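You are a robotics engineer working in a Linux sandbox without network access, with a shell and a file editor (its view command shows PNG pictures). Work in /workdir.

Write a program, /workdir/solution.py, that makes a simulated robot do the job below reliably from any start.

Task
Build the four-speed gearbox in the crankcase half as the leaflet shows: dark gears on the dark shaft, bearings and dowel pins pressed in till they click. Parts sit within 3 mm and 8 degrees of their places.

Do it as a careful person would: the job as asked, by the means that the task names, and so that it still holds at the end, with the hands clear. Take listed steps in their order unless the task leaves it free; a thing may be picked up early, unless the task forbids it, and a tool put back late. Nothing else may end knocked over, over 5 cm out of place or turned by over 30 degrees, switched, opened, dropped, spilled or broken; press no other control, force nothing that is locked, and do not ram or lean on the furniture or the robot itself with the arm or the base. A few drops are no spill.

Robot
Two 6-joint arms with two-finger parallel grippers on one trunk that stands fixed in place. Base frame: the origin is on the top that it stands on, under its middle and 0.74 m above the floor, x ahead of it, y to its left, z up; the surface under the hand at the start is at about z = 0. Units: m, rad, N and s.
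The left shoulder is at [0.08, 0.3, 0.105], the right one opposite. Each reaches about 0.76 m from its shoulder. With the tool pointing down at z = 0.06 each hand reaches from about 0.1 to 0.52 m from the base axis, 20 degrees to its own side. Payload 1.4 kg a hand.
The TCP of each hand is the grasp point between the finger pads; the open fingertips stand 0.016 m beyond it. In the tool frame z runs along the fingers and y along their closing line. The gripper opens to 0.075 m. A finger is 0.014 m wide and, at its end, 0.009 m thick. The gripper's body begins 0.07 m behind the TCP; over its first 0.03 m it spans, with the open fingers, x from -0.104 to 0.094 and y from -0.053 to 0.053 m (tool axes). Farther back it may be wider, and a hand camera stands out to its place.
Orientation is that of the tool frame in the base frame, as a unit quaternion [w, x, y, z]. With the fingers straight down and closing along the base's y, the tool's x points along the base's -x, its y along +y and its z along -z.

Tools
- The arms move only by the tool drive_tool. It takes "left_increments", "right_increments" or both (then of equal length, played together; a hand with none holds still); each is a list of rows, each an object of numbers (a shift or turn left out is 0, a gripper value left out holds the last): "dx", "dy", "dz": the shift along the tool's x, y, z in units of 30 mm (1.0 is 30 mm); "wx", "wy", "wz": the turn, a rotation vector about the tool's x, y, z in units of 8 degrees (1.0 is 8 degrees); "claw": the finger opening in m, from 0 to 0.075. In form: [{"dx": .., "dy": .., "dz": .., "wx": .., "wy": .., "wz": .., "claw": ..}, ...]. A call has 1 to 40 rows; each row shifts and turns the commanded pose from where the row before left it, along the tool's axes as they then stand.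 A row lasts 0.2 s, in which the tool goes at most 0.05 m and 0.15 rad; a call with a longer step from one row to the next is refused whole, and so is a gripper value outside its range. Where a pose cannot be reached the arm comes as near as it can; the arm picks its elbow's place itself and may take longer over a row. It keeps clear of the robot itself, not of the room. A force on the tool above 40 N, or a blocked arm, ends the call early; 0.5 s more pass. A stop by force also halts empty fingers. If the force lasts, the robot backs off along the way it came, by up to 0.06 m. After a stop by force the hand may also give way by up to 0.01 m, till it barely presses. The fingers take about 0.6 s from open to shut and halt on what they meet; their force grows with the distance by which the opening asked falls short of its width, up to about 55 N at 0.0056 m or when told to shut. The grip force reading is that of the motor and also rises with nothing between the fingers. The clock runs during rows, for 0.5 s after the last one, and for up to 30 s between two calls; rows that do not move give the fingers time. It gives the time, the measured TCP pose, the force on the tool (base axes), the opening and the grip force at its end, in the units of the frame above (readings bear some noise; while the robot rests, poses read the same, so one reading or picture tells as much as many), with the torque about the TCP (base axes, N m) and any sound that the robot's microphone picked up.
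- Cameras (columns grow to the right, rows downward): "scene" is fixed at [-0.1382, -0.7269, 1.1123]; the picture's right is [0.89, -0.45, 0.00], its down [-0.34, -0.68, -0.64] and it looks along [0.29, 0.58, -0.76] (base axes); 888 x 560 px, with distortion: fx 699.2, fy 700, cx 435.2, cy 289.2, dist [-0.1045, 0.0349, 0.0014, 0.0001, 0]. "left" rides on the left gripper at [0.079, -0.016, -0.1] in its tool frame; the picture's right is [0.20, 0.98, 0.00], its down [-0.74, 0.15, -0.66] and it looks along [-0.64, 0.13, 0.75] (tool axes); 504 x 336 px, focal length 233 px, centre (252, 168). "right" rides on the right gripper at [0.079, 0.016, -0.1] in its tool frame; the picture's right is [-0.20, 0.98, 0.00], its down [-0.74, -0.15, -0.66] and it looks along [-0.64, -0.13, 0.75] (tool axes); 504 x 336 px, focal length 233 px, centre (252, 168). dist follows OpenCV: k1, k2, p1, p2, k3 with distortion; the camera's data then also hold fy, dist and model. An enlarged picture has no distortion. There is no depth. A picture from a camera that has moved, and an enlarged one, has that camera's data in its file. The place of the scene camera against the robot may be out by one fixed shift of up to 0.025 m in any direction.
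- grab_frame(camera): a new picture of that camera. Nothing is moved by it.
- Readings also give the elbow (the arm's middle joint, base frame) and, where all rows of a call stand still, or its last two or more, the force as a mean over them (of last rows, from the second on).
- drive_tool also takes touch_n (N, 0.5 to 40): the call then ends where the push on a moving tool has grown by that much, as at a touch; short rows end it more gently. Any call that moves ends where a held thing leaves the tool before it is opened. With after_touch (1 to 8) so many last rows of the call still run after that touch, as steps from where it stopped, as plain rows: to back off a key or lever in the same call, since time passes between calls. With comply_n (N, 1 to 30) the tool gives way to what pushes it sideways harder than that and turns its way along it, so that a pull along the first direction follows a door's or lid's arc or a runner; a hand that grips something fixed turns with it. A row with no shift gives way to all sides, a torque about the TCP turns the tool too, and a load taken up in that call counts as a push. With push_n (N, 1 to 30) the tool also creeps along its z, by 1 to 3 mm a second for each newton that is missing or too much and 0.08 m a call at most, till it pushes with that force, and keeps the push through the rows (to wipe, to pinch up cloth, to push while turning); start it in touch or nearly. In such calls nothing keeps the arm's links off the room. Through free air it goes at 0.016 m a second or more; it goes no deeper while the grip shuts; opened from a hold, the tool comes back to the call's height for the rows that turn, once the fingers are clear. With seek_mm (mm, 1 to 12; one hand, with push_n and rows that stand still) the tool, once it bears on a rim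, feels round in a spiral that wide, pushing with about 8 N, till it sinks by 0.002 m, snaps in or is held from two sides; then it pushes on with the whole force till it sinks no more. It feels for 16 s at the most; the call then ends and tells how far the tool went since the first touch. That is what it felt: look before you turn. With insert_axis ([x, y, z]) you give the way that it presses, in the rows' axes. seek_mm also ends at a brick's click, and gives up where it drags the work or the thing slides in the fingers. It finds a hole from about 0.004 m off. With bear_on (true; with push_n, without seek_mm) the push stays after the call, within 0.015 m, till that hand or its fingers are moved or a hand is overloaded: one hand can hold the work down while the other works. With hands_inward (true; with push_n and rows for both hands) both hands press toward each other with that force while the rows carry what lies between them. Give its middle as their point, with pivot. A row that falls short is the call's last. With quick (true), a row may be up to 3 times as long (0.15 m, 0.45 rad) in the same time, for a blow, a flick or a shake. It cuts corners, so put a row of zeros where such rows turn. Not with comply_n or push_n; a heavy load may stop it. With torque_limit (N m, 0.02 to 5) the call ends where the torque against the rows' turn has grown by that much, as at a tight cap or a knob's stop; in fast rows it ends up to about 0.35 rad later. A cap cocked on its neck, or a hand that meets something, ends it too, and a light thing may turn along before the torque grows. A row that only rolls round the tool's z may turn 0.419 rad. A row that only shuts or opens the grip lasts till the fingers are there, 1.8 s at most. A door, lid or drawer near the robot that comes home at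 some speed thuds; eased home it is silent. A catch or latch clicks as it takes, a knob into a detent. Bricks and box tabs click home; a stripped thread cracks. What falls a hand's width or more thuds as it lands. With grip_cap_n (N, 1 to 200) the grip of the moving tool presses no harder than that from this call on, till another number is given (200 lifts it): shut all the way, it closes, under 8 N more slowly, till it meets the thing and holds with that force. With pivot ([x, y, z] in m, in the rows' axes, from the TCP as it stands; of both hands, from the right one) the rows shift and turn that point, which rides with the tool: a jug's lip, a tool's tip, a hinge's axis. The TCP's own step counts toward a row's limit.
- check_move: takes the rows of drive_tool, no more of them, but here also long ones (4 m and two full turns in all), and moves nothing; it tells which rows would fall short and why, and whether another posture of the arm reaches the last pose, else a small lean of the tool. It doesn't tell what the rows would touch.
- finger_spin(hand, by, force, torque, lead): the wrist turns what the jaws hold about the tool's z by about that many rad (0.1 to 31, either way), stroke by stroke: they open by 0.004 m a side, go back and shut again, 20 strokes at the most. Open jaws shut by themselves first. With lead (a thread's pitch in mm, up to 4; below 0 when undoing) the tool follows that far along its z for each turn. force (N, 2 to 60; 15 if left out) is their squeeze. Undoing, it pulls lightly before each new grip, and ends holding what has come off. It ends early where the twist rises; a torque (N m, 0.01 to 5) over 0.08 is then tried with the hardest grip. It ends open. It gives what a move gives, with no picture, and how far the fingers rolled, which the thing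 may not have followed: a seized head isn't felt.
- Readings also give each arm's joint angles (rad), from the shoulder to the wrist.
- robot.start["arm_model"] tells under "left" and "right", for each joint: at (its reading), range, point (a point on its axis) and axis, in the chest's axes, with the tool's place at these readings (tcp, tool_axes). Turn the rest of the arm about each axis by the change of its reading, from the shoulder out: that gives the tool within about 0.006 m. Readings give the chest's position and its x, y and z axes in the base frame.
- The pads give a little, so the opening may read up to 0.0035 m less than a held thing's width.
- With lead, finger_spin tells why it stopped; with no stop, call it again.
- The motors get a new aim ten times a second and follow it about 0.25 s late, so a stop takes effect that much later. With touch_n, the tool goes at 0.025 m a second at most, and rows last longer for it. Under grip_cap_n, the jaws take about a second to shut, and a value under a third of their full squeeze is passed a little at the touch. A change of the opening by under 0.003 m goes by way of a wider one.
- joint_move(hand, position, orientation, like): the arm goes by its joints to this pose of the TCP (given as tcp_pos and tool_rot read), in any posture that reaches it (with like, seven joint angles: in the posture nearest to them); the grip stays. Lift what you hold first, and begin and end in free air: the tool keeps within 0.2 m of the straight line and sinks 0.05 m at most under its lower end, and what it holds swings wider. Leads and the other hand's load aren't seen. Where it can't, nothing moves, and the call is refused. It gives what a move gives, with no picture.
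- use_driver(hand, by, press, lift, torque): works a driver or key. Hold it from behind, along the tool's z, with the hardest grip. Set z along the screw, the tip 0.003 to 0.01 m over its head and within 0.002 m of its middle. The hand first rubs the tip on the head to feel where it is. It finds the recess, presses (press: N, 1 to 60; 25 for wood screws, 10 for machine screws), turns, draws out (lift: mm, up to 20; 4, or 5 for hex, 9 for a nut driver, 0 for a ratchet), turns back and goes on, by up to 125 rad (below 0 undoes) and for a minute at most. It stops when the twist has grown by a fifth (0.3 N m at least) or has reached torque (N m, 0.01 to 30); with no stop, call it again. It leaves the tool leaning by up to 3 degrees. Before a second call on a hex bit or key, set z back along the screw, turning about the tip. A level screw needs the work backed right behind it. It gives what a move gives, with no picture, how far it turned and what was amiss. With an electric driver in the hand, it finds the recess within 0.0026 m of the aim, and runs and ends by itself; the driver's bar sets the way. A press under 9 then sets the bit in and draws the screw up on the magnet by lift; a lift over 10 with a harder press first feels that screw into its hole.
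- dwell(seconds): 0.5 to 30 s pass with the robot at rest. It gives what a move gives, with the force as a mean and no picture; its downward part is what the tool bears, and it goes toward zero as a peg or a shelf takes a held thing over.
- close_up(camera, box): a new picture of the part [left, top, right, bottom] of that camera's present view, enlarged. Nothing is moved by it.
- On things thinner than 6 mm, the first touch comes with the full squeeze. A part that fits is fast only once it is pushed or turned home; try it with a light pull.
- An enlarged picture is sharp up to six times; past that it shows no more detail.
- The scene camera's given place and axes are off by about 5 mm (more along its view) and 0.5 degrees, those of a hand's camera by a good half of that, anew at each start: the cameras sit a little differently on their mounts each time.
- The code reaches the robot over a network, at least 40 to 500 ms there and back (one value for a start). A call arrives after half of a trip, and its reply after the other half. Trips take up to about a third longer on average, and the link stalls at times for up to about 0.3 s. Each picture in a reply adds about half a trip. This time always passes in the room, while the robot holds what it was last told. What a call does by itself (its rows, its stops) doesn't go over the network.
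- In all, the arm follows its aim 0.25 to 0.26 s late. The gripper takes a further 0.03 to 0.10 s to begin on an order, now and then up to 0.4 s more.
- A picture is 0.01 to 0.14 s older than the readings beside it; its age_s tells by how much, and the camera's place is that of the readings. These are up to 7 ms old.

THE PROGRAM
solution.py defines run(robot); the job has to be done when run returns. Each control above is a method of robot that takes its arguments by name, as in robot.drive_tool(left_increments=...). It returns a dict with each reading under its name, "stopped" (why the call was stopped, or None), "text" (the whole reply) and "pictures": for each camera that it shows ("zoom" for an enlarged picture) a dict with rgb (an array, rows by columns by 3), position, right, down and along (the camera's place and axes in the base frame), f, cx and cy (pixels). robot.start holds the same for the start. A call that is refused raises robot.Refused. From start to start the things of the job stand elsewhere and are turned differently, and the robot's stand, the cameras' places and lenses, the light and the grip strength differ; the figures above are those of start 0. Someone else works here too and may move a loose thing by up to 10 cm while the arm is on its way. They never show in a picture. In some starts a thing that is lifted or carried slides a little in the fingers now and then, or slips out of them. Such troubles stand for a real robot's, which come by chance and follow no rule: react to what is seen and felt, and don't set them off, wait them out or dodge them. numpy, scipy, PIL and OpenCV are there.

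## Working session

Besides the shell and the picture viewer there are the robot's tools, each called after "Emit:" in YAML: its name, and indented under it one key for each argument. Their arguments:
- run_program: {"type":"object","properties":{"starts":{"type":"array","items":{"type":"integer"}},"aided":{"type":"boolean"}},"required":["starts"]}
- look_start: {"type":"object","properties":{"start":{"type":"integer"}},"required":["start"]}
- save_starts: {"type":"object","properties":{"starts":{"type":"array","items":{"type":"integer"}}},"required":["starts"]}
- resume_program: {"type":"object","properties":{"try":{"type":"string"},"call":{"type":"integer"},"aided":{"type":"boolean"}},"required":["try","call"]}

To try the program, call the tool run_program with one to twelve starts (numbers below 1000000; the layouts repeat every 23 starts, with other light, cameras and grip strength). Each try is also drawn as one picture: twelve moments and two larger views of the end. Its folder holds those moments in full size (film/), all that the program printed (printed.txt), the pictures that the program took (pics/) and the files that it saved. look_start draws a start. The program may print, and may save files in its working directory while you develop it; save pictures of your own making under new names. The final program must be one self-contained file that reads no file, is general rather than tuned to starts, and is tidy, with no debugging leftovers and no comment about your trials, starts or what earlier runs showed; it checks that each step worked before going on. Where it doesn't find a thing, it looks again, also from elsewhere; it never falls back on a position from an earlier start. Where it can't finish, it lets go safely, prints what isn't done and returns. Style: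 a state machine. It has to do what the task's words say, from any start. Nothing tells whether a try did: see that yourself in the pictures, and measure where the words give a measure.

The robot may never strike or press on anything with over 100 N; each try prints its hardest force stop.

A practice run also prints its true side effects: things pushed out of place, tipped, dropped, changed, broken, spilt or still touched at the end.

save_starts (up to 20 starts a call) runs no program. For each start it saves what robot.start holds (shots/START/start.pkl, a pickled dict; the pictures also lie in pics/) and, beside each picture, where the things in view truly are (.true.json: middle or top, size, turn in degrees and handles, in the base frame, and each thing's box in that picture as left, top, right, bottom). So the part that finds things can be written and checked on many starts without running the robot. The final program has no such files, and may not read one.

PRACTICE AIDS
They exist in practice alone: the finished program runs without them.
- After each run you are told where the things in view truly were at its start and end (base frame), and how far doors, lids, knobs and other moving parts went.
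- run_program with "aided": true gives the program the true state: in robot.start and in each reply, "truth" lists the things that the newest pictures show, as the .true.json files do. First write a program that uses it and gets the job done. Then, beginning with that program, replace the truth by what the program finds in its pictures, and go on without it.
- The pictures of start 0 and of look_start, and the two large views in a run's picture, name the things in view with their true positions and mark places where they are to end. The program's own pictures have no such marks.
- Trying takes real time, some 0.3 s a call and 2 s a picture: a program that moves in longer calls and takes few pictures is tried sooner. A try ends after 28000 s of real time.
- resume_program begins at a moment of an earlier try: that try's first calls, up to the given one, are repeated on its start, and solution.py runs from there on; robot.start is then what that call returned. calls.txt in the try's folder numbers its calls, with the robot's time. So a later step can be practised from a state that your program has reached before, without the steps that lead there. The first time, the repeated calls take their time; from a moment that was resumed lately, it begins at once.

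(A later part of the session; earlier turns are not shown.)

```bash
cd /workdir; cat src/i_hand.py
```

```text
# ---------------------------------------------------------------- a hand at work

class Unseen(Interrupted):
    """A thing is not seen where it should be."""

    def __str__(self):
        return f"{self.args[0]} is not seen"


class Hand(Arm):
    """An arm that knows the bench: it finds its way there, measures things with its camera and may hold a part."""
    CASE_SPREAD = [0.02, 0.02, 0.02, 4 * DEG, 4 * DEG, 6 * DEG]
    SPAN = 0.12

    def __init__(self, robot, name, bench):
        self.bench, self.barred = bench, []
        self.part = self.carried = None
        super().__init__(robot, name)

    @property
    def hold(self):
        return squared(self.carried, LEFT)

    @property
    def holding(self):
        return self.part is not None and self.opening > 4 * MM

    def send(self, rows):
        super().send(rows)
        if self.part is not None and not self.holding:
            raise Interrupted("the part has slipped out")

    def take(self, part):
        self.part, self.carried, self.load = part, inverse(self.tool) @ part.frame, part.kind.weight
        part.propped = False

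    def part_with(self):
        """Counts the part as no longer held, and gives it with the pose that it had in the fingers."""
        part, part.frame = self.part, self.tool @ self.carried
        self.part, self.carried, self.load = None, None, 0.0
        return part

    def let_go(self, rise):
        """Opens the fingers a little and lifts them off what they held."""
        self.ease()
        self.grip(self.opening + 2 * RELEASE_PLAY + 2 * MM)
        self.rise(rise)

    def rise(self, way, opening=None):
        """Takes the fingertips straight up."""
        stations = [self.joints, *ascent(self, self.tool, apply(self.tool, TIP * UP)[2] + way, TIP * UP)]
        if np.isnan(stations).any():
            raise Interrupted("out of reach")
        self.follow(paced(self, np.array(stations), np.full(len(stations), 5 * MM)), opening)

    def balls(self, opening=None):
        """Balls that cover the hand, also with its fingers at another opening, and what it holds."""
        balls = [hand_balls(self.side, width) for width in (self.opening, opening) if width is not None]
        return np.vstack(balls if self.part is None else [*balls, part_balls(self.part.shape, self.carried)])

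    def travel(self, joints, opening=None):
        """Goes to a posture. A part is carried low if all tall things are known; fingers move only in the clear.
        Close to the robot itself, where rows may fall short, it goes in stages."""
        if np.isnan(joints).any():
            raise Interrupted("out of reach")
        pivot, balls = TIP * UP if self.part is None else self.carried[:3, 3], self.balls(opening)
        path = route(self, self.bench, joints, balls, pivot, self.part is not None and self.bench.charted)
        if opening is not None and abs(opening - self.opening) > 2 * MM:
            first = np.argmax(np.minimum(clearance(self.bench, self.calibration.tool([self.joints, *path]), balls), 0.012))
            if first:
                self.follow(path[:first + 1])
                path = path[first - 1:] if first == len(path) else path[first:]
        *stages, last = np.split(path, np.nonzero(self_room(self.side, path, balls)[:-2] < 8 * MM)[0][2::4] + 1)
        for stage in stages:
            self.follow(stage, opening)
            opening = None
        self.follow(last, opening, rest=2)

    def overlook(self, point, turn=0.0):
        """Goes where the camera overlooks the bench round a point."""
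        near_case = np.linalg.norm((point - self.bench.case[:3, 3])[:2]) < 0.25
        self.travel(vantage(self, point, 0.18 if near_case else 0.15, turn), WIDEST)

    def view(self, points, without=None):
        view = self.look(points)
        view.blockers += self.bench.blockers(without)
        if self.part is not None and without is not self.part:
            view.blockers.append((self.part.shape, self.tool @ self.carried))
        return view

    def could_see(self, part):
        """Whether nothing on the bench should hide much of a part from the camera."""
        self.lens.pose, self.lens.blockers = self.tool @ self.mount, self.bench.blockers(part)
        outline, _ = part.shape.edges(apply(inverse(part.frame), self.lens.eye))
        return self.lens.sees(apply(part.frame, outline)).mean() > 0.65

    def sight_case(self, radius=0.012):
        """Corrects the calibration by a look at the case; tells whether it was seen."""
        case = self.bench.case
        view = self.view(box(case @ pose(CASE.middle), 0.08 + radius, 0))
        view.blockers = [blocker for blocker in view.blockers if blocker[0] is not CASE]
        fit = locate(view, CASE, case, self.CASE_SPREAD, radius)
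        if fit.quality < 0.7:
            wider = locate(view, CASE, case, self.CASE_SPREAD, 1.5 * radius, 6,
                           starts=variants(view, CASE, case, 4 * DEG, 0.05))
            fit = max(fit, wider, key=lambda fit: fit.quality)
        if fit.quality < 0.56 or fit.count < 100:
            return False
        self.learn(view, fit, case, [0.2 * MM] * 3 + [0.1 * DEG] * 3)
        return True

    def sight_loose(self, part, first):
        """Looks at a part on the bench and corrects its place and the calibration; gives the view if it is seen."""
        radius, spread = (0.025, [6 * MM] * 3 + [2 * DEG] * 2) if first else (7 * MM, [1.5 * MM] * 3 + [0.7 * DEG] * 2)
        if part.propped:
            self.sight_case()
        view = self.view(box(part.frame, part.shape.radius + radius, part.shape.height), part)
        starts = slewed(part, np.arange(-6, 7, 2) * DEG) if first and not part.standing else None
        if first and part.propped:
            starts, spread = variants(view, part.shape, part.frame, 6 * DEG, 0.04), FREE_SPREAD[:5]
        fit = locate(view, part.shape, part.frame, [*spread, 1], radius, starts=starts)
        if fit.quality < (0.5 if not part.kind.slight else 0.45 if first else 0.33) or fit.count < 25:
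            return None
        if part.kind.slight and not part.propped:
            seen, resting = apply(np.array([fit.frame, part.resting(fit.frame)]), part.kind.grip * UP)
            fit.frame = pose(shift_to_level(view, seen, resting[2], (4 if first else 1.3) * MM)) @ fit.frame
        if not part.propped:
            expected, firm = part.resting(fit.frame), part.standing and not part.kind.slight
            unmoved = first and firm and np.linalg.norm((expected - part.frame)[:2, 3]) < 0.015
            sway = 10 if not firm else 2 * DEG if part.in_holder else 0.4 * DEG
            expected[:2, 3] = part.frame[:2, 3]
            self.learn(view, fit, expected, [3 * MM if unmoved else 1] * 2 + [0.5 * MM, sway, sway, 10])
        part.frame, part.evidence = part.resting(fit.frame), outline_evidence(part, fit)
        return view

    def sight_held(self, points=()):
        """Measures how the part sits in the fingers, in which it may have slid; gives the view."""
        part = self.part
        view = self.view([*box(self.tool @ self.carried, part.shape.radius + 8 * MM, part.shape.height), *points], part)
        frame = self.tool @ self.carried
        fit = locate(view, part.shape, frame, [3 * MM] * 3 + [4 * DEG] * 2 + [1], 8 * MM)
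        if fit.quality < 0.62:
            swung = self.tool @ pose(TIP * UP) @ about(1, np.arange(-24, 25, 6) * DEG) @ pose(-TIP * UP) @ self.carried
            wider = locate(view, part.shape, frame, [8 * MM] * 3 + [12 * DEG] * 2 + [1], 15 * MM, 5, starts=list(swung))
            fit = wider if wider.quality > fit.quality + 0.08 else fit
        if fit.quality < 0.48 or fit.count < 25:
            raise Unseen("the part in the fingers")
        if part.kind.slight and lean(inverse(frame) @ fit.frame) < 8 * DEG:
            expected, seen = apply(np.array([frame, fit.frame]), part.shape.middle)
            fit.frame = pose(likeliest_shift(view, expected, seen, (1.5 if fit.quality > 0.64 else 6) * MM)) @ frame
        self.carried = inverse(self.tool) @ fit.frame
        view.blockers.append((part.shape, fit.frame))
        return view

    def sight_built(self, part, reach):
        """The pose of a part in the case, which may lean or sit up to reach above its place; None if it is not seen."""
        view = self.view(box(part.frame, part.shape.radius + 0.012, part.shape.height + reach), part)
        starts, long = list(raised(part.frame, np.arange(0, reach + MM, 8 * MM))), part.shape.height > 0.05
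        if long:
            starts += [part.frame @ about(2, yaw) @ about(0, tip) @ about(2, -yaw)
                       for tip in (3 * DEG, 6 * DEG) for yaw in np.arange(8) * np.pi / 4]
        fit = locate(view, part.shape, part.frame, [2 * MM, 2 * MM, 6 * MM + reach / 4, 4 * DEG, 4 * DEG, 1], 7 * MM, 4,
                     starts=starts)
        if fit.quality < 0.45 or fit.count < 25 or fit.frame[2, 3] < part.frame[2, 3] - (6 if long else 3.5) * MM:
            return None
        seated = long and fit.frame[2, 3] < part.frame[2, 3] + 3 * MM and measure_lean(view, part, fit.frame)
        return part.frame if seated else fit.frame


def shift_to_level(view, seen, height, doubt):
    """How far to move a point, which lies at seen give or take doubt along the line of sight, toward the height that
    it should have: the flatter the view, the less that height tells."""
    spread = doubt * unit(view.eye - seen)[2]
    return (view.on_plane(view.project(seen), height) - seen) * spread ** 2 / (spread ** 2 + MM ** 2)


def likeliest_shift(view, expected, seen, doubt):
    """How a held part has moved that lies at seen, give or take doubt along the line of sight: most likely hardly at
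    all, or else straight up or down."""
    ways = np.arange(-15, 15, 0.1) * MM
    shifts = seen - expected + np.outer(ways, unit(seen - view.eye))
    misses = (shifts / (0.7 * MM)) ** 2
    costs = misses[:, :2].sum(1) + np.minimum(misses[:, 2], 4 + misses[:, 2] / 30) + (ways / doubt) ** 2
    return shifts[np.argmin(costs)]


def measure_lean(view, part, guess):
    """Measures how a tall part leans whose foot sits in the case; tells whether it could."""
    blockers = view.blockers
    view.blockers = [blocker for blocker in blockers if blocker[1] is not part.frame]
    foot, top = part.frame[:3, 3], part.shape.height * UP

    def pinned(frame):
        return pose(foot, swing(frame[:3, 2], unit(apply(frame, top) - foot)) @ frame[:3, :3])
    spread = [0.3 * MM, 0.3 * MM, 0.7 * MM, 3 * DEG, 3 * DEG, 1]
    fits = [refine(view, part.shape, pinned(frame), spread, 4, upright(pinned(frame)))
            for _, frame in slide(view, part.shape, pinned(guess), 6 * MM, 3)]
    view.blockers = blockers
    fit = max(fits, key=lambda fit: fit.quality, default=Fit(part.frame))
    measured = fit.quality > 0.5 and fit.count >= 25
    if measured:
        part.frame = pinned(fit.frame)
    return measured
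```

```bash
cd /workdir; cat src/j_job.py
```

```text
# ---------------------------------------------------------------- the job

class State(Enum):
    SURVEY = auto()
    SEARCH = auto()
    CHOOSE = auto()
    APPROACH = auto()
    GRASP = auto()
    CARRY = auto()
    ALIGN = auto()
    ENTER = auto()
    INSERT = auto()
    RELEASE = auto()
    PRESS = auto()
    CHECK = auto()
    SET_DOWN = auto()
    INSPECT = auto()
    STRAIGHTEN = auto()
    RESEAT = auto()
    RECOVER = auto()
    RETIRE = auto()
    DONE = auto()


class Job:
    """The state machine: each state is a method that returns the next state."""
    FOLDED = (-0.6, -0.3, 1.1, 1.5)
    OUT_OF_VIEW = [(-1.8, 0.12, 1.4, 1.25), FOLDED, (0.4, 0.12, 1.4, 1.25)]
    TAPS = [radius * MM * np.array([np.cos(2.4 * tap), np.sin(2.4 * tap), 0])
            for tap, radius in enumerate([0, 0, 1.2, 1.4, 1.6, 1.8, 2.0, 2.3, 2.6, 2.9, 3.2, 3.5])]
    PATIENCE = 14

    def __init__(self, robot):
        self.robot, self.bench = robot, Bench()
        self.hands = self.bench.arms = [Hand(robot, name, self.bench) for name in ("left", "right")]
        self.lookout = Lookout(robot, self.bench)
        self.steps, self.placed, self.refuted, self.loosened, self.faults = leaflet_steps(), [], [], [], []
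        self.hand = self.plan = self.goal = self.unseen = self.askew = self.broken_off = None
        self.tries = self.taps = self.setbacks = self.presses = 0
        self.lost, self.short, self.sure = {}, 0.0, False

    def run(self):
        state = State.SURVEY
        while state is not State.DONE:
            try:
                state = getattr(self, state.name.lower())()
            except (Interrupted, ValueError, self.robot.Refused) as trouble:
                print(f"{state.name} broken off, {len(self.placed)} parts placed: {trouble}")
                self.tries += 1
                self.broken_off = self.broken_off if state is State.RECOVER else state
                state = State.RECOVER if self.tries < 2 * self.PATIENCE else State.DONE
        for fault in [f"{step.kind} ({step.hole}) is not in place" for step in self.steps] + self.faults:
            print(f"Not done: {fault}.")

    @property
    def step(self):
        return self.steps[0]

    # ---- the two arms

    def park(self, posture=FOLDED):
        """Brings both arms to a posture well above the bench."""
        joints = np.array([*posture, np.pi / 2, 0])
        for hand in sorted(self.hands, key=lambda hand: hand is not self.hand):
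            if np.abs(hand.joints - joints).max() > 0.1:
                self.hand = hand
                hand.travel(joints)
        self.hand = None

    def use(self, hand):
        """Makes this the working hand; on its first use it takes its bearings from the case."""
        if hand is not self.hand:
            self.park()
            self.hand = hand
        if hand.calibration.learnt_at is None:
            hand.overlook(apply(self.bench.case, CASE.middle))
            hand.find_fingers()
            hand.sight_case(0.05)
            hand.sight_case()

    # ---- finding things

    def wanted(self):
        return [step.kind for step in self.steps]

    def missing(self, strict=False):
        """The kinds of which too few are known; strictly, a lost part counts only where it is seen convincingly."""
        found = [part.name for part in self.bench.loose if convincing(part) or not (strict and part.name in self.lost)]
        return [name for name in KINDS if found.count(name) < self.wanted().count(name)]

    def doubted(self, find):
        """Whether closer looks have twice refuted such a find."""
        return sum(find.name == part.name and np.linalg.norm(find.place - part.place) < 0.01 for part in self.refuted) > 1

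    def take_stock(self, finds):
        """Adds finds to the loose parts, keeping as many of each kind as are still wanted."""
        bench, finds = self.bench, [find for find in finds if not self.doubted(find)]
        if all(name in self.missing() for name in IN_HOLDER):
            pair = paired([find for find in finds if find.in_holder])
            finds = [find for find in finds if not find.in_holder] + pair
            if pair:
                along = about(2, heading(pair[1].place - pair[0].place))
                bench.holder = pose(pair[0].place) @ along @ pose([0.082, -0.012, 0])
        finds = [find for find in finds if not any(
            part.in_holder and np.linalg.norm(find.place - part.place) < 0.02 for part in bench.loose)]
        parts = distinct(bench.loose + finds)
        bench.loose = [part for name in KINDS
                       for part in [part for part in parts if part.name == name][:self.wanted().count(name)]]

    def from_hand(self, middle, turn=0.0, beyond=0.0):
        """Takes the nearer hand over a place, or beyond it for a steeper view; gives that hand and the place."""
        self.use(min(self.hands, key=lambda hand: np.linalg.norm(middle - hand.foot[:3, 3]) - 0.12 * (hand is self.hand)))
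        try:
            self.hand.overlook(middle + [beyond, 0, 0], turn)
        except Interrupted:
            self.hand.anchor()
        return self.hand, [middle]

    def rounds(self):
        """Ever wider rounds of looks, each a camera and the places that it looks at: where the part was lost and into
        the case, from the scene camera, and from the hands at whatever has not been seen yet and behind the case."""
        case, clue = apply(self.bench.case, CASE.middle) * [1, 1, 0], self.lost.get(self.step.kind)
        places = grid((0.06, case[1] - 0.45), (0.62, case[1] + 0.42))[::5, ::5].reshape(-1, 3)
        self.unseen = places = places[self.bench.room(places) > 5 * MM]
        clues = [] if clue is None else [clue, case] if np.linalg.norm(clue - case) < 0.25 else [clue]
        for middle, turn in product(clues, (0, 0.9, -0.9)):
            yield self.from_hand(middle, turn)
        for posture in self.OUT_OF_VIEW:
            self.park(posture)
            yield self.lookout, self.lookout.tiles()
        for turn in (0, 0.6):
            middle = case
            while len(self.unseen) > 2:
                gains = (np.linalg.norm(self.unseen - self.unseen[:, None], axis=-1) < 0.11).sum(1)
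                middle = self.unseen[np.argmax(gains / (0.5 + np.linalg.norm(self.unseen - middle, axis=1)))]
                self.unseen = self.unseen[np.linalg.norm(self.unseen - middle, axis=1) > 0.05]
                yield self.from_hand(middle, turn)
            for side in (-0.06, 0.06):
                yield self.from_hand(case + [0.1, side, 0], turn * np.sign(side), 0.1)
            self.unseen = places

    def survey(self):
        """Finds the case and the card, with the arms swung out of the scene camera's way."""
        for posture in self.OUT_OF_VIEW:
            self.park(posture)
            if self.lookout.find_case() and self.lookout.find_card():
                return State.SEARCH
        return State.RETIRE if self.bench.card is None else State.SEARCH

    def scan(self, camera, middle):
        """The missing parts that a camera shows round a place."""
        def look(points):
            view = camera.look(points)
            view.blockers += self.bench.fixed_blockers()
            return view
        view, unseen = look(box(pose(middle), camera.SPAN, 0.04)), self.unseen
        self.unseen = unseen[~(view.sees(unseen) & view.sees(unseen + 0.02 * UP) & (np.abs(unseen - middle).max(1) < 0.17))]
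        hunted = {name for name, clue in self.lost.items()
                  if camera is not self.lookout and clue is not None and np.linalg.norm(clue - middle) < 0.25}
        return detect(look, view, grid(middle - 0.18, middle + 0.18), self.bench, self.missing(strict=True),
                      set(self.wanted()), set(self.lost), hunted)

    def search(self):
        """Looks for the parts that are not yet known: at first for all of them, later for those that are needed next."""
        first = self.unseen is None
        if not first:
            self.lost.setdefault(self.step.kind, None)
        for number, (camera, middles) in enumerate(self.rounds()):
            self.take_stock([find for middle in middles for find in self.scan(camera, middle)])
            missing = self.missing(strict=number < 5)
            if not missing or not (first or self.step.kind in missing):
                break
            self.lost = {name: None for name in missing if KINDS[name].shape.height > 0.05} | self.lost
        return State.CHOOSE if first or self.candidates() else State.RETIRE

    def refute(self, part, place):
        """Forgets a part that is not as it seemed to be."""
        self.bench.loose = [other for other in self.bench.loose
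                            if other is not part and not (part.in_holder and other.in_holder)]
        self.refuted.append(Part(part.name, pose(place)))
        self.lost[part.name] = place

    def candidates(self):
        return [part for part in self.bench.loose if part.name == self.step.kind]

    # ---- fetching a part

    def choose(self):
        """Picks the part, the hand and the hold for the next step."""
        if not self.steps:
            return State.INSPECT
        self.tries += 1
        if self.tries > self.PATIENCE:
            return State.RETIRE
        if not self.candidates():
            return State.SEARCH
        self.plan = plan_step(self.bench, self.step, self.candidates(), self.hand)
        if self.tries < 6:
            self.plan = self.clearing() or self.plan
        if self.plan.cost > HOPELESS:
            if not self.unbar():
                self.refute(self.plan.part, self.plan.part.place)
            return State.CHOOSE
        self.use(self.plan.hand)
        return State.APPROACH

    def clearing(self):
        """A plan to move another loose part away first, if there is one that stands in the hand's way or, before the
        first shaft goes in, one that the gearbox would hem in."""
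        parts = in_the_way(self.bench, self.plan.part)
        for part in parts + (hemmed_in(self.bench, self.steps) if self.step.kind == "main shaft" else []):
            plan = plan_step(self.bench, self.steps[self.wanted().index(part.name)], [part], self.hand, early=True)
            if plan.cost < HOPELESS:
                return plan
        return None

    def unbar(self):
        """Forgets which tool poses have failed; tells whether there were any."""
        barred = any(hand.barred for hand in self.hands)
        for hand in self.hands:
            hand.barred = []
        return barred

    def approach(self):
        """Goes above the part and makes sure that it is there and of the right kind."""
        hand, part = self.hand, self.plan.part
        hand.anchor()
        hand.travel(hand.joints_for(raised(self.plan.pick, pick_rise(part))), pick_opening(part.kind))
        place = part.place
        view = hand.sight_loose(part, first=True)
        others = [] if view is None else [examine(view, rival) for rival in rivals(view, part, set(self.wanted()))]
        others = [other for other in others if other.evidence > 1.1 * part.evidence]
        if view is None or others:
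            self.refute(part, place)
            self.take_stock(others)
            return State.SEARCH if part.name in self.missing() else State.CHOOSE
        if np.linalg.norm(part.place - place) > 0.015:
            return State.CHOOSE
        if not hand.reaches(self.plan.pick):
            raise Interrupted("the robot would be in its own way")
        return State.GRASP

    def grasp(self):
        """Brings the fingers round the part, grips it and lifts it."""
        hand, plan, part = self.hand, self.plan, self.plan.part
        tips, rise = TIP * UP, pick_rise(part) - 0.014
        hand.line(raised(plan.pick, rise))
        hand.centre(tips, apply(raised(plan.pick, rise), tips), 0, (1.5 * MM, 4 * MM))
        hand.line(raised(plan.pick, 4 * MM), stride=0.007)
        if hand.could_see(part) and hand.sight_loose(part, first=False) is None:
            if part.propped:
                self.refute(part, part.place)
            raise Unseen("the part between the fingers")
        hand.centre(tips, apply(plan.pick, tips), 0, (1 * MM, 0.8 * MM))
        hand.grip(0)
        if not -4.5 * MM < hand.opening - part.kind.width < (4.5 if part.shape.teeth else 1.5) * MM:
            raise Interrupted("the grip is not the part's width")
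        self.bench.loose.remove(part)
        self.goal, self.taps, self.setbacks = None, 0, 0
        hand.take(part)
        hand.rise(LOOK_RISE)
        with suppress(Unseen):
            hand.sight_held()
        return State.CARRY if plan.stop is None else State.SET_DOWN

    def set_down(self):
        """Puts the held part on a free place on the bench, to be gripped anew."""
        hand, part = self.hand, self.hand.part
        options = []
        for stop in [self.plan.stop or part, *stops_for(self.bench, part)]:
            rating = rate_loose(hand, stop, hand.hold[None], part, 0.1)
            costs = rating.cost[0] + 30 * (rating.short[0] > drop_allowed(stop)) + 5 * (stop is not self.plan.stop)
            options += zip(costs, rating.frames, rating.short[0])
        _, self.goal, short = min(options, key=lambda option: option[0])
        hand.travel(hand.joints_for(self.tool_at(short + LOOK_RISE)))
        with suppress(Unseen):
            hand.sight_held()
        hand.line(self.tool_at(short + 4 * MM), stride=6 * MM)
        hand.line(self.tool_at(short - 3 * MM), stride=2 * MM, free=False)
        part.frame = Part(part.name, self.goal).resting(hand.part_with().frame)
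        self.bench.loose.append(part)
        hand.let_go(pick_rise(part))
        return State.CHOOSE

    # ---- building it in

    def tool_at(self, height, centre=None):
        """The tool frame that has the held part this high above its goal, and over another centre if one is given."""
        frame = raised(self.goal, height)
        if centre is not None:
            frame[:2, 3] = centre[:2]
        return frame @ inverse(self.hand.hold)

    def height(self):
        """How far the held part's foot is above its goal."""
        return (self.hand.tool @ self.hand.carried - self.goal)[2, 3]

    def shaft(self, hole):
        return next(part for part in self.bench.built if part.name == hole + " shaft")

    def mouth(self):
        """The middle of the hole's rim or of the shaft's end."""
        if self.step.threaded:
            shaft = self.shaft(self.step.hole)
            return apply(shaft.frame, shaft.shape.height * UP)
        return apply(self.goal, self.step.depth * UP)

    def lookout_frame(self):
        """Where the hand stops above the mouth: aside, so as to see a shaft's end or to keep off tall neighbours."""
        hand, frame = self.hand, self.tool_at(self.step.depth + LOOK_RISE)
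        if self.step.threaded:
            away = unit((self.mouth() - (frame @ hand.mount)[:3, 3]) * [1, 1, 0])
            shifts = np.outer([1, 0.5, 0], away * (hand.part.shape.radius - 8 * MM))
        else:
            shifts = np.vstack([np.zeros(3), circle(0.01, 0, np.inf)[0]])
        frames = np.array([pose(shift) @ frame for shift in shifts])
        clear = np.minimum(clearance(self.bench, frames, hand.balls()), 8 * MM if self.step.threaded else 0.02)
        return frames[np.argmax(clear + np.minimum(joint_room(hand.joints_for(frames)), 0.02))]

    def carry(self):
        """Takes the part above its place, and measures the case, the hold and the shaft anew."""
        hand, step, hold = self.hand, self.step, self.hand.hold
        rating = rate_step(hand, step, hold[None], 1.5 * MM)
        turning = 0 if self.goal is None else np.linalg.norm(rating.frames - self.goal, axis=(1, 2))
        spin = np.argmin(rating.cost[0] + 2 * turning)
        if rating.cost[0, spin] > HOPELESS:
            return State.SET_DOWN
        self.goal, self.short = rating.frames[spin], rating.short[0, spin]
        hand.travel(hand.joints_for(self.lookout_frame()))
        if not hand.sight_case():
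            raise Unseen("the case")
        view = hand.sight_held(box(pose(self.mouth()), 0.012, -0.02))
        if np.linalg.norm(twist_between(hold, hand.hold) * np.repeat([1, 0.04], 3)) > 3 * MM and self.tries < self.PATIENCE:
            self.tries += 1
            return State.CARRY
        if step.threaded:
            measure_lean(view, self.shaft(step.hole), self.shaft(step.hole).frame)
        if np.linalg.norm((apply(hand.tool, hand.hold[:3, 3]) - self.mouth())[:2]) > 5 * MM:
            hand.line(self.tool_at(step.depth + LOOK_RISE - 5 * MM, self.mouth()))
        hand.line(self.tool_at(step.depth + HOVER, self.mouth()), stride=6 * MM)
        return State.ALIGN

    def align(self):
        """Brings the held part over the mouth; after a miss it aims a little to one side."""
        hand, target = self.hand, self.mouth() + self.TAPS[self.taps]
        hand.centre(hand.hold[:3, 3], target, HOVER, (1.5 * MM, 2.5 * MM))
        for look in range(3):
            if not hand.sight_case():
                raise Unseen("the case")
            if look == 0 and self.taps:
                hand.sight_held()
            before = hand.tool
            hand.centre(hand.hold[:3, 3], target, HOVER, (0.6 * MM, 2.5 * MM))
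            if np.linalg.norm(twist_between(before, hand.tool)[:3]) < 2 * MM:
                break
        return State.ENTER

    def enter(self):
        """Lowers the part gently and feels whether it goes in."""
        hand, step, foot, mouth = self.hand, self.step, self.hand.hold[:3, 3], self.mouth()
        entered = step.depth - np.clip(0.6 * (step.depth - self.short + MARGIN), 1.7 * MM, 2.5 * MM)
        hand.clicked = False
        for depth in (7 * MM, 10 * MM, 13 * MM):
            hand.lower(foot, mouth[2] - depth)
            if self.height() < entered:
                return State.INSERT
            if hand.force[2] > 4:
                break
        return self.back_off()

    def back_off(self):
        """Lifts a part off the rim that it has met, for another try."""
        hand = self.hand
        hand.lower(hand.hold[:3, 3], self.mouth()[2] + HOVER)
        self.taps += 1
        if self.taps == len(self.TAPS):
            raise Interrupted("the part does not enter")
        if self.taps % 3 and not self.step.threaded:
            return State.ALIGN
        hand.rise(LOOK_RISE - HOVER)
        return State.CARRY

    def insert(self):
        """Takes the part down as far as the hand can follow it."""
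        hand, step, slight = self.hand, self.step, self.hand.part.kind.slight
        if step.threaded:
            hand.line(self.tool_at(step.depth - 0.016, self.mouth()), stride=4 * MM, free=False)
        if not step.pressed:
            hand.line(self.tool_at(self.short - 2 * MM * (self.short < MM)), stride=5 * MM, free=False)
        elif self.short < 2 * MM:
            hand.press(gently=slight)
        elif slight:
            for height in (2 * MM, -0.5 * MM, -3 * MM):
                if self.height() > 4 * MM:
                    hand.lower(hand.hold[:3, 3], self.goal[2, 3] + height)
        if slight and not hand.clicked and self.height() > 4.5 * MM:
            return self.back_off()
        if not step.threaded and not step.pressed and self.height() > self.short + 3 * MM:
            hand.bear(10)
            hand.ease()
            if self.height() > self.short + 3 * MM:
                raise Interrupted("the shaft sticks")
        return State.RELEASE

    def count_as_built(self, part, sure):
        """Notes a part as in its place; sure tells that it was felt to go in and, if it is a pressed one, heard."""
        part.frame = pose(self.goal[:3, 3], upright(part.frame)[:3, :3])
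        self.bench.built.append(part)
        self.sure, self.presses = sure, 0

    def release(self):
        """Lets go of the part, and notes how far above its home that was."""
        hand, step, self.short = self.hand, self.step, self.height()
        self.count_as_built(hand.part_with(), hand.clicked or not step.pressed)
        hand.let_go(max(step.depth - self.short, 0) + pick_rise(self.bench.built[-1]) - 8 * MM)
        return State.CHECK if self.sure else State.PRESS

    def fingers_on(self, part, seat, holds, opening, rise, penalties):
        """Takes the hand that is best for it above a part in the case; gives the tool frame for that part's seat."""
        sights = apply(self.bench.case, CASE.rim[0][::20])
        ratings = [rate(hand, seat, holds, opening, rise, sights, 3 * MM, part) for hand in self.hands]
        costs = np.array([rating.cost + penalties + 3 * (hand is not self.hand) for hand, rating in zip(self.hands, ratings)])
        which, hold, spin = np.unravel_index(np.argmin(costs), costs.shape)
        if not np.isfinite(costs.min()):
            raise Interrupted("there is no room for the hand")
        hand, frame = self.hands[which], ratings[which].frames[spin] @ inverse(holds[hold])
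        self.use(hand)
        hand.travel(hand.joints_for(raised(frame, rise)), opening)
        if not hand.sight_case():
            hand.barred.append(frame)
            raise Unseen("the case")
        return frame

    def push_home(self, step, part, rise):
        """Presses on a part, which may sit up to rise above its home, with the fingertips."""
        opening, tips = 0.021 if step.threaded else 0.0 if part.kind.tall else 0.012, TIP * UP
        frame = self.fingers_on(part, self.bench.case @ step.spot, pressing_holds(part.kind), opening, rise + 0.012,
                                (TILTS[:, None] / (12 * DEG)) ** 2)
        hand = self.hand
        hand.clicked = False
        try:
            hand.line(raised(frame, rise), free=False)
            hand.centre(tips, apply(frame, tips), rise, (1 * MM, 2.5 * MM), free=False)
            if step.threaded:
                hand.line(frame, stride=5 * MM, free=False)
            else:
                hand.lower(tips, apply(frame, tips)[2])
            hand.press()
        finally:
            self.sure = self.sure or hand.clicked
        hand.rise(rise + 5 * MM)

    def press(self):
        """Presses the part home."""
        part = self.bench.built[-1]
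        self.presses += 1
        self.push_home(self.step, part, self.step.depth)
        self.hand.rise(0.02)
        self.hand.travel(self.hand.joints, pick_opening(part.kind))
        return State.CHECK

    def check(self):
        """Looks whether the part is home, if need be from other sides too."""
        hand, step, part = self.hand, self.step, self.bench.built[-1]
        felt, seen = self.sure and (step.pressed or step.threaded and self.short < 2.5 * MM), None
        for turn in (None, 0.6, -0.6):
            if turn is not None:
                hand.overlook(part.place, turn)
            seen = hand.sight_built(part, step.depth) if hand.sight_case() else None
            if seen is not None or felt:
                break
        if seen is None and not felt and (part.kind.tall or not self.sure):
            self.lost[part.name] = self.bench.built.pop().place
            return State.SEARCH
        high = seen is not None and (seen - part.frame)[2, 3] > (7 if step.threaded else 3) * MM
        if not felt and (high or step.pressed):
            if self.presses < (2 if step.threaded else 3):
                return State.PRESS
            self.faults.append(f"{step.kind} ({step.hole}) {'seems to sit high' if high else 'was not heard to click'}")
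        self.placed.append((self.steps.pop(0), part))
        self.tries, self.presses = 0, 0
        self.unbar()
        return State.CHOOSE

    # ---- finishing

    def inspect(self):
        """Looks whether the two stacks, the kick shaft and the drum still stand in their places, and straight."""
        self.use(self.hand or self.hands[0])
        hand, offsets = self.hand, []
        unseen = [(step, part) for step, part in self.placed if part.name in ("bronze bush", "kick shaft", "shift drum")]
        for turn in np.roll([0.5, -0.5, 0], self.presses + self.tries):
            if unseen:
                hand.overlook(apply(self.bench.case, CASE.middle), turn)
            for step, part in list(unseen) if unseen and hand.sight_case() else []:
                seen, seat = hand.sight_built(part, 0), self.bench.case @ step.spot
                if seen is not None:
                    unseen.remove((step, part))
                    offsets.append(((apply(seen, part.shape.middle) - seat[:3, 3]) * [1, 1, 0], part, seat))
        if not offsets:
            raise Unseen("the gearbox")
        for step, part in unseen:
            if part.kind.tall:
                return self.redo(step, part)
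        self.askew = max(offsets, key=lambda entry: np.linalg.norm(entry[0]))
        if np.linalg.norm(self.askew[0]) > (1.6 if self.presses < 3 else 2.6) * MM:
            if self.presses < 6:
                return State.STRAIGHTEN
            self.faults.append(f"{self.askew[1].name} stands askew")
        if not any(hand.popped for hand in self.hands) or self.presses >= 6:
            return State.RETIRE
        self.loosened = [(step, part) for step, part in self.placed if part.kind.tall]
        return State.RESEAT

    def redo(self, step, part):
        """Takes up a step again whose part has left its place."""
        self.placed.remove((step, part))
        self.bench.built.remove(part)
        self.steps.append(step)
        self.lost[part.name] = part.place
        return State.SEARCH

    def reseat(self):
        """After something was heard to pop out of its seat, presses the shafts and the pins home once more."""
        for hand in self.hands:
            hand.popped = False
        while self.loosened:
            self.push_home(*self.loosened.pop(0), 6 * MM)
        self.presses += 1
        return State.INSPECT

    def straighten(self):
        """Grips a leaning part where it stands, brings it upright and lets go."""
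        (offset, part, seat), tips = self.askew, TIP * UP
        self.presses += 1
        across = np.cos(heading(seat[:2, 0]) + SPINS - heading(offset)) ** 2
        aside = pose(offset * max(part.kind.grip / part.shape.middle[2], 1))
        frame = self.fingers_on(part, aside @ seat, holds_of(part), pick_opening(part.kind), pick_rise(part),
                                6 * across + ((TILTS[:, None] - 8 * DEG) / (18 * DEG)) ** 2)
        hand, rise = self.hand, pick_rise(part) - 0.014
        hand.line(raised(frame, rise))
        hand.centre(tips, apply(frame, tips), rise, (1.5 * MM, 4 * MM))
        hand.line(raised(frame, 2 * MM), stride=0.007)
        hand.sight_case()
        hand.grip(0)
        hand.line(inverse(aside) @ frame, stride=3 * MM, free=False)
        hand.centre(tips, apply(inverse(aside) @ frame, tips), 0, (0.6 * MM, 5 * MM), tries=3, free=False)
        hand.grip(pick_opening(part.kind))
        hand.rise(pick_rise(part))
        return State.INSPECT

    def recover(self):
        """Frees the hand after a move was broken off, and goes on from what it still holds."""
        hand, state = self.hand, self.broken_off
        if hand is None:
            return State.SURVEY if self.bench.card is None else State.CHOOSE
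        with suppress(Interrupted):
            hand.send([{}])
        slipped = hand.part is not None and not hand.holding
        if slipped:
            part = hand.part_with()
            if self.goal is not None and self.plan.stop is None and np.linalg.norm((part.frame - self.goal)[:2, 3]) < 8 * MM:
                self.count_as_built(part, False)
            else:
                self.lost[part.name] = part.place
        elif state in (State.APPROACH, State.GRASP) and hand.part is None:
            hand.barred.append(self.plan.pick)
        elif hand.holding and self.goal is not None:
            hand.barred.append(self.tool_at(0))
        if not hand.holding:
            hand.grip(hand.opening + 2 * RELEASE_PLAY if hand.opening > 4 * MM else 0.024)
        with suppress(Interrupted):
            hand.rise(0.03)
        hand.anchor()
        self.taps = 0
        if hand.holding:
            self.setbacks += 1
            return State.CARRY if self.plan.stop is None and self.setbacks < 3 else State.SET_DOWN
        if state is State.RETIRE or self.tries > self.PATIENCE:
            return State.RETIRE
        if self.bench.card is None:
            return State.SURVEY
        if len(self.bench.built) > len(self.placed):
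            return State.CHECK
        return State.SEARCH if slipped else State.RESEAT if self.loosened else State.CHOOSE

    def retire(self):
        self.park()
        return State.DONE


def run(robot):
    Job(robot).run()
```

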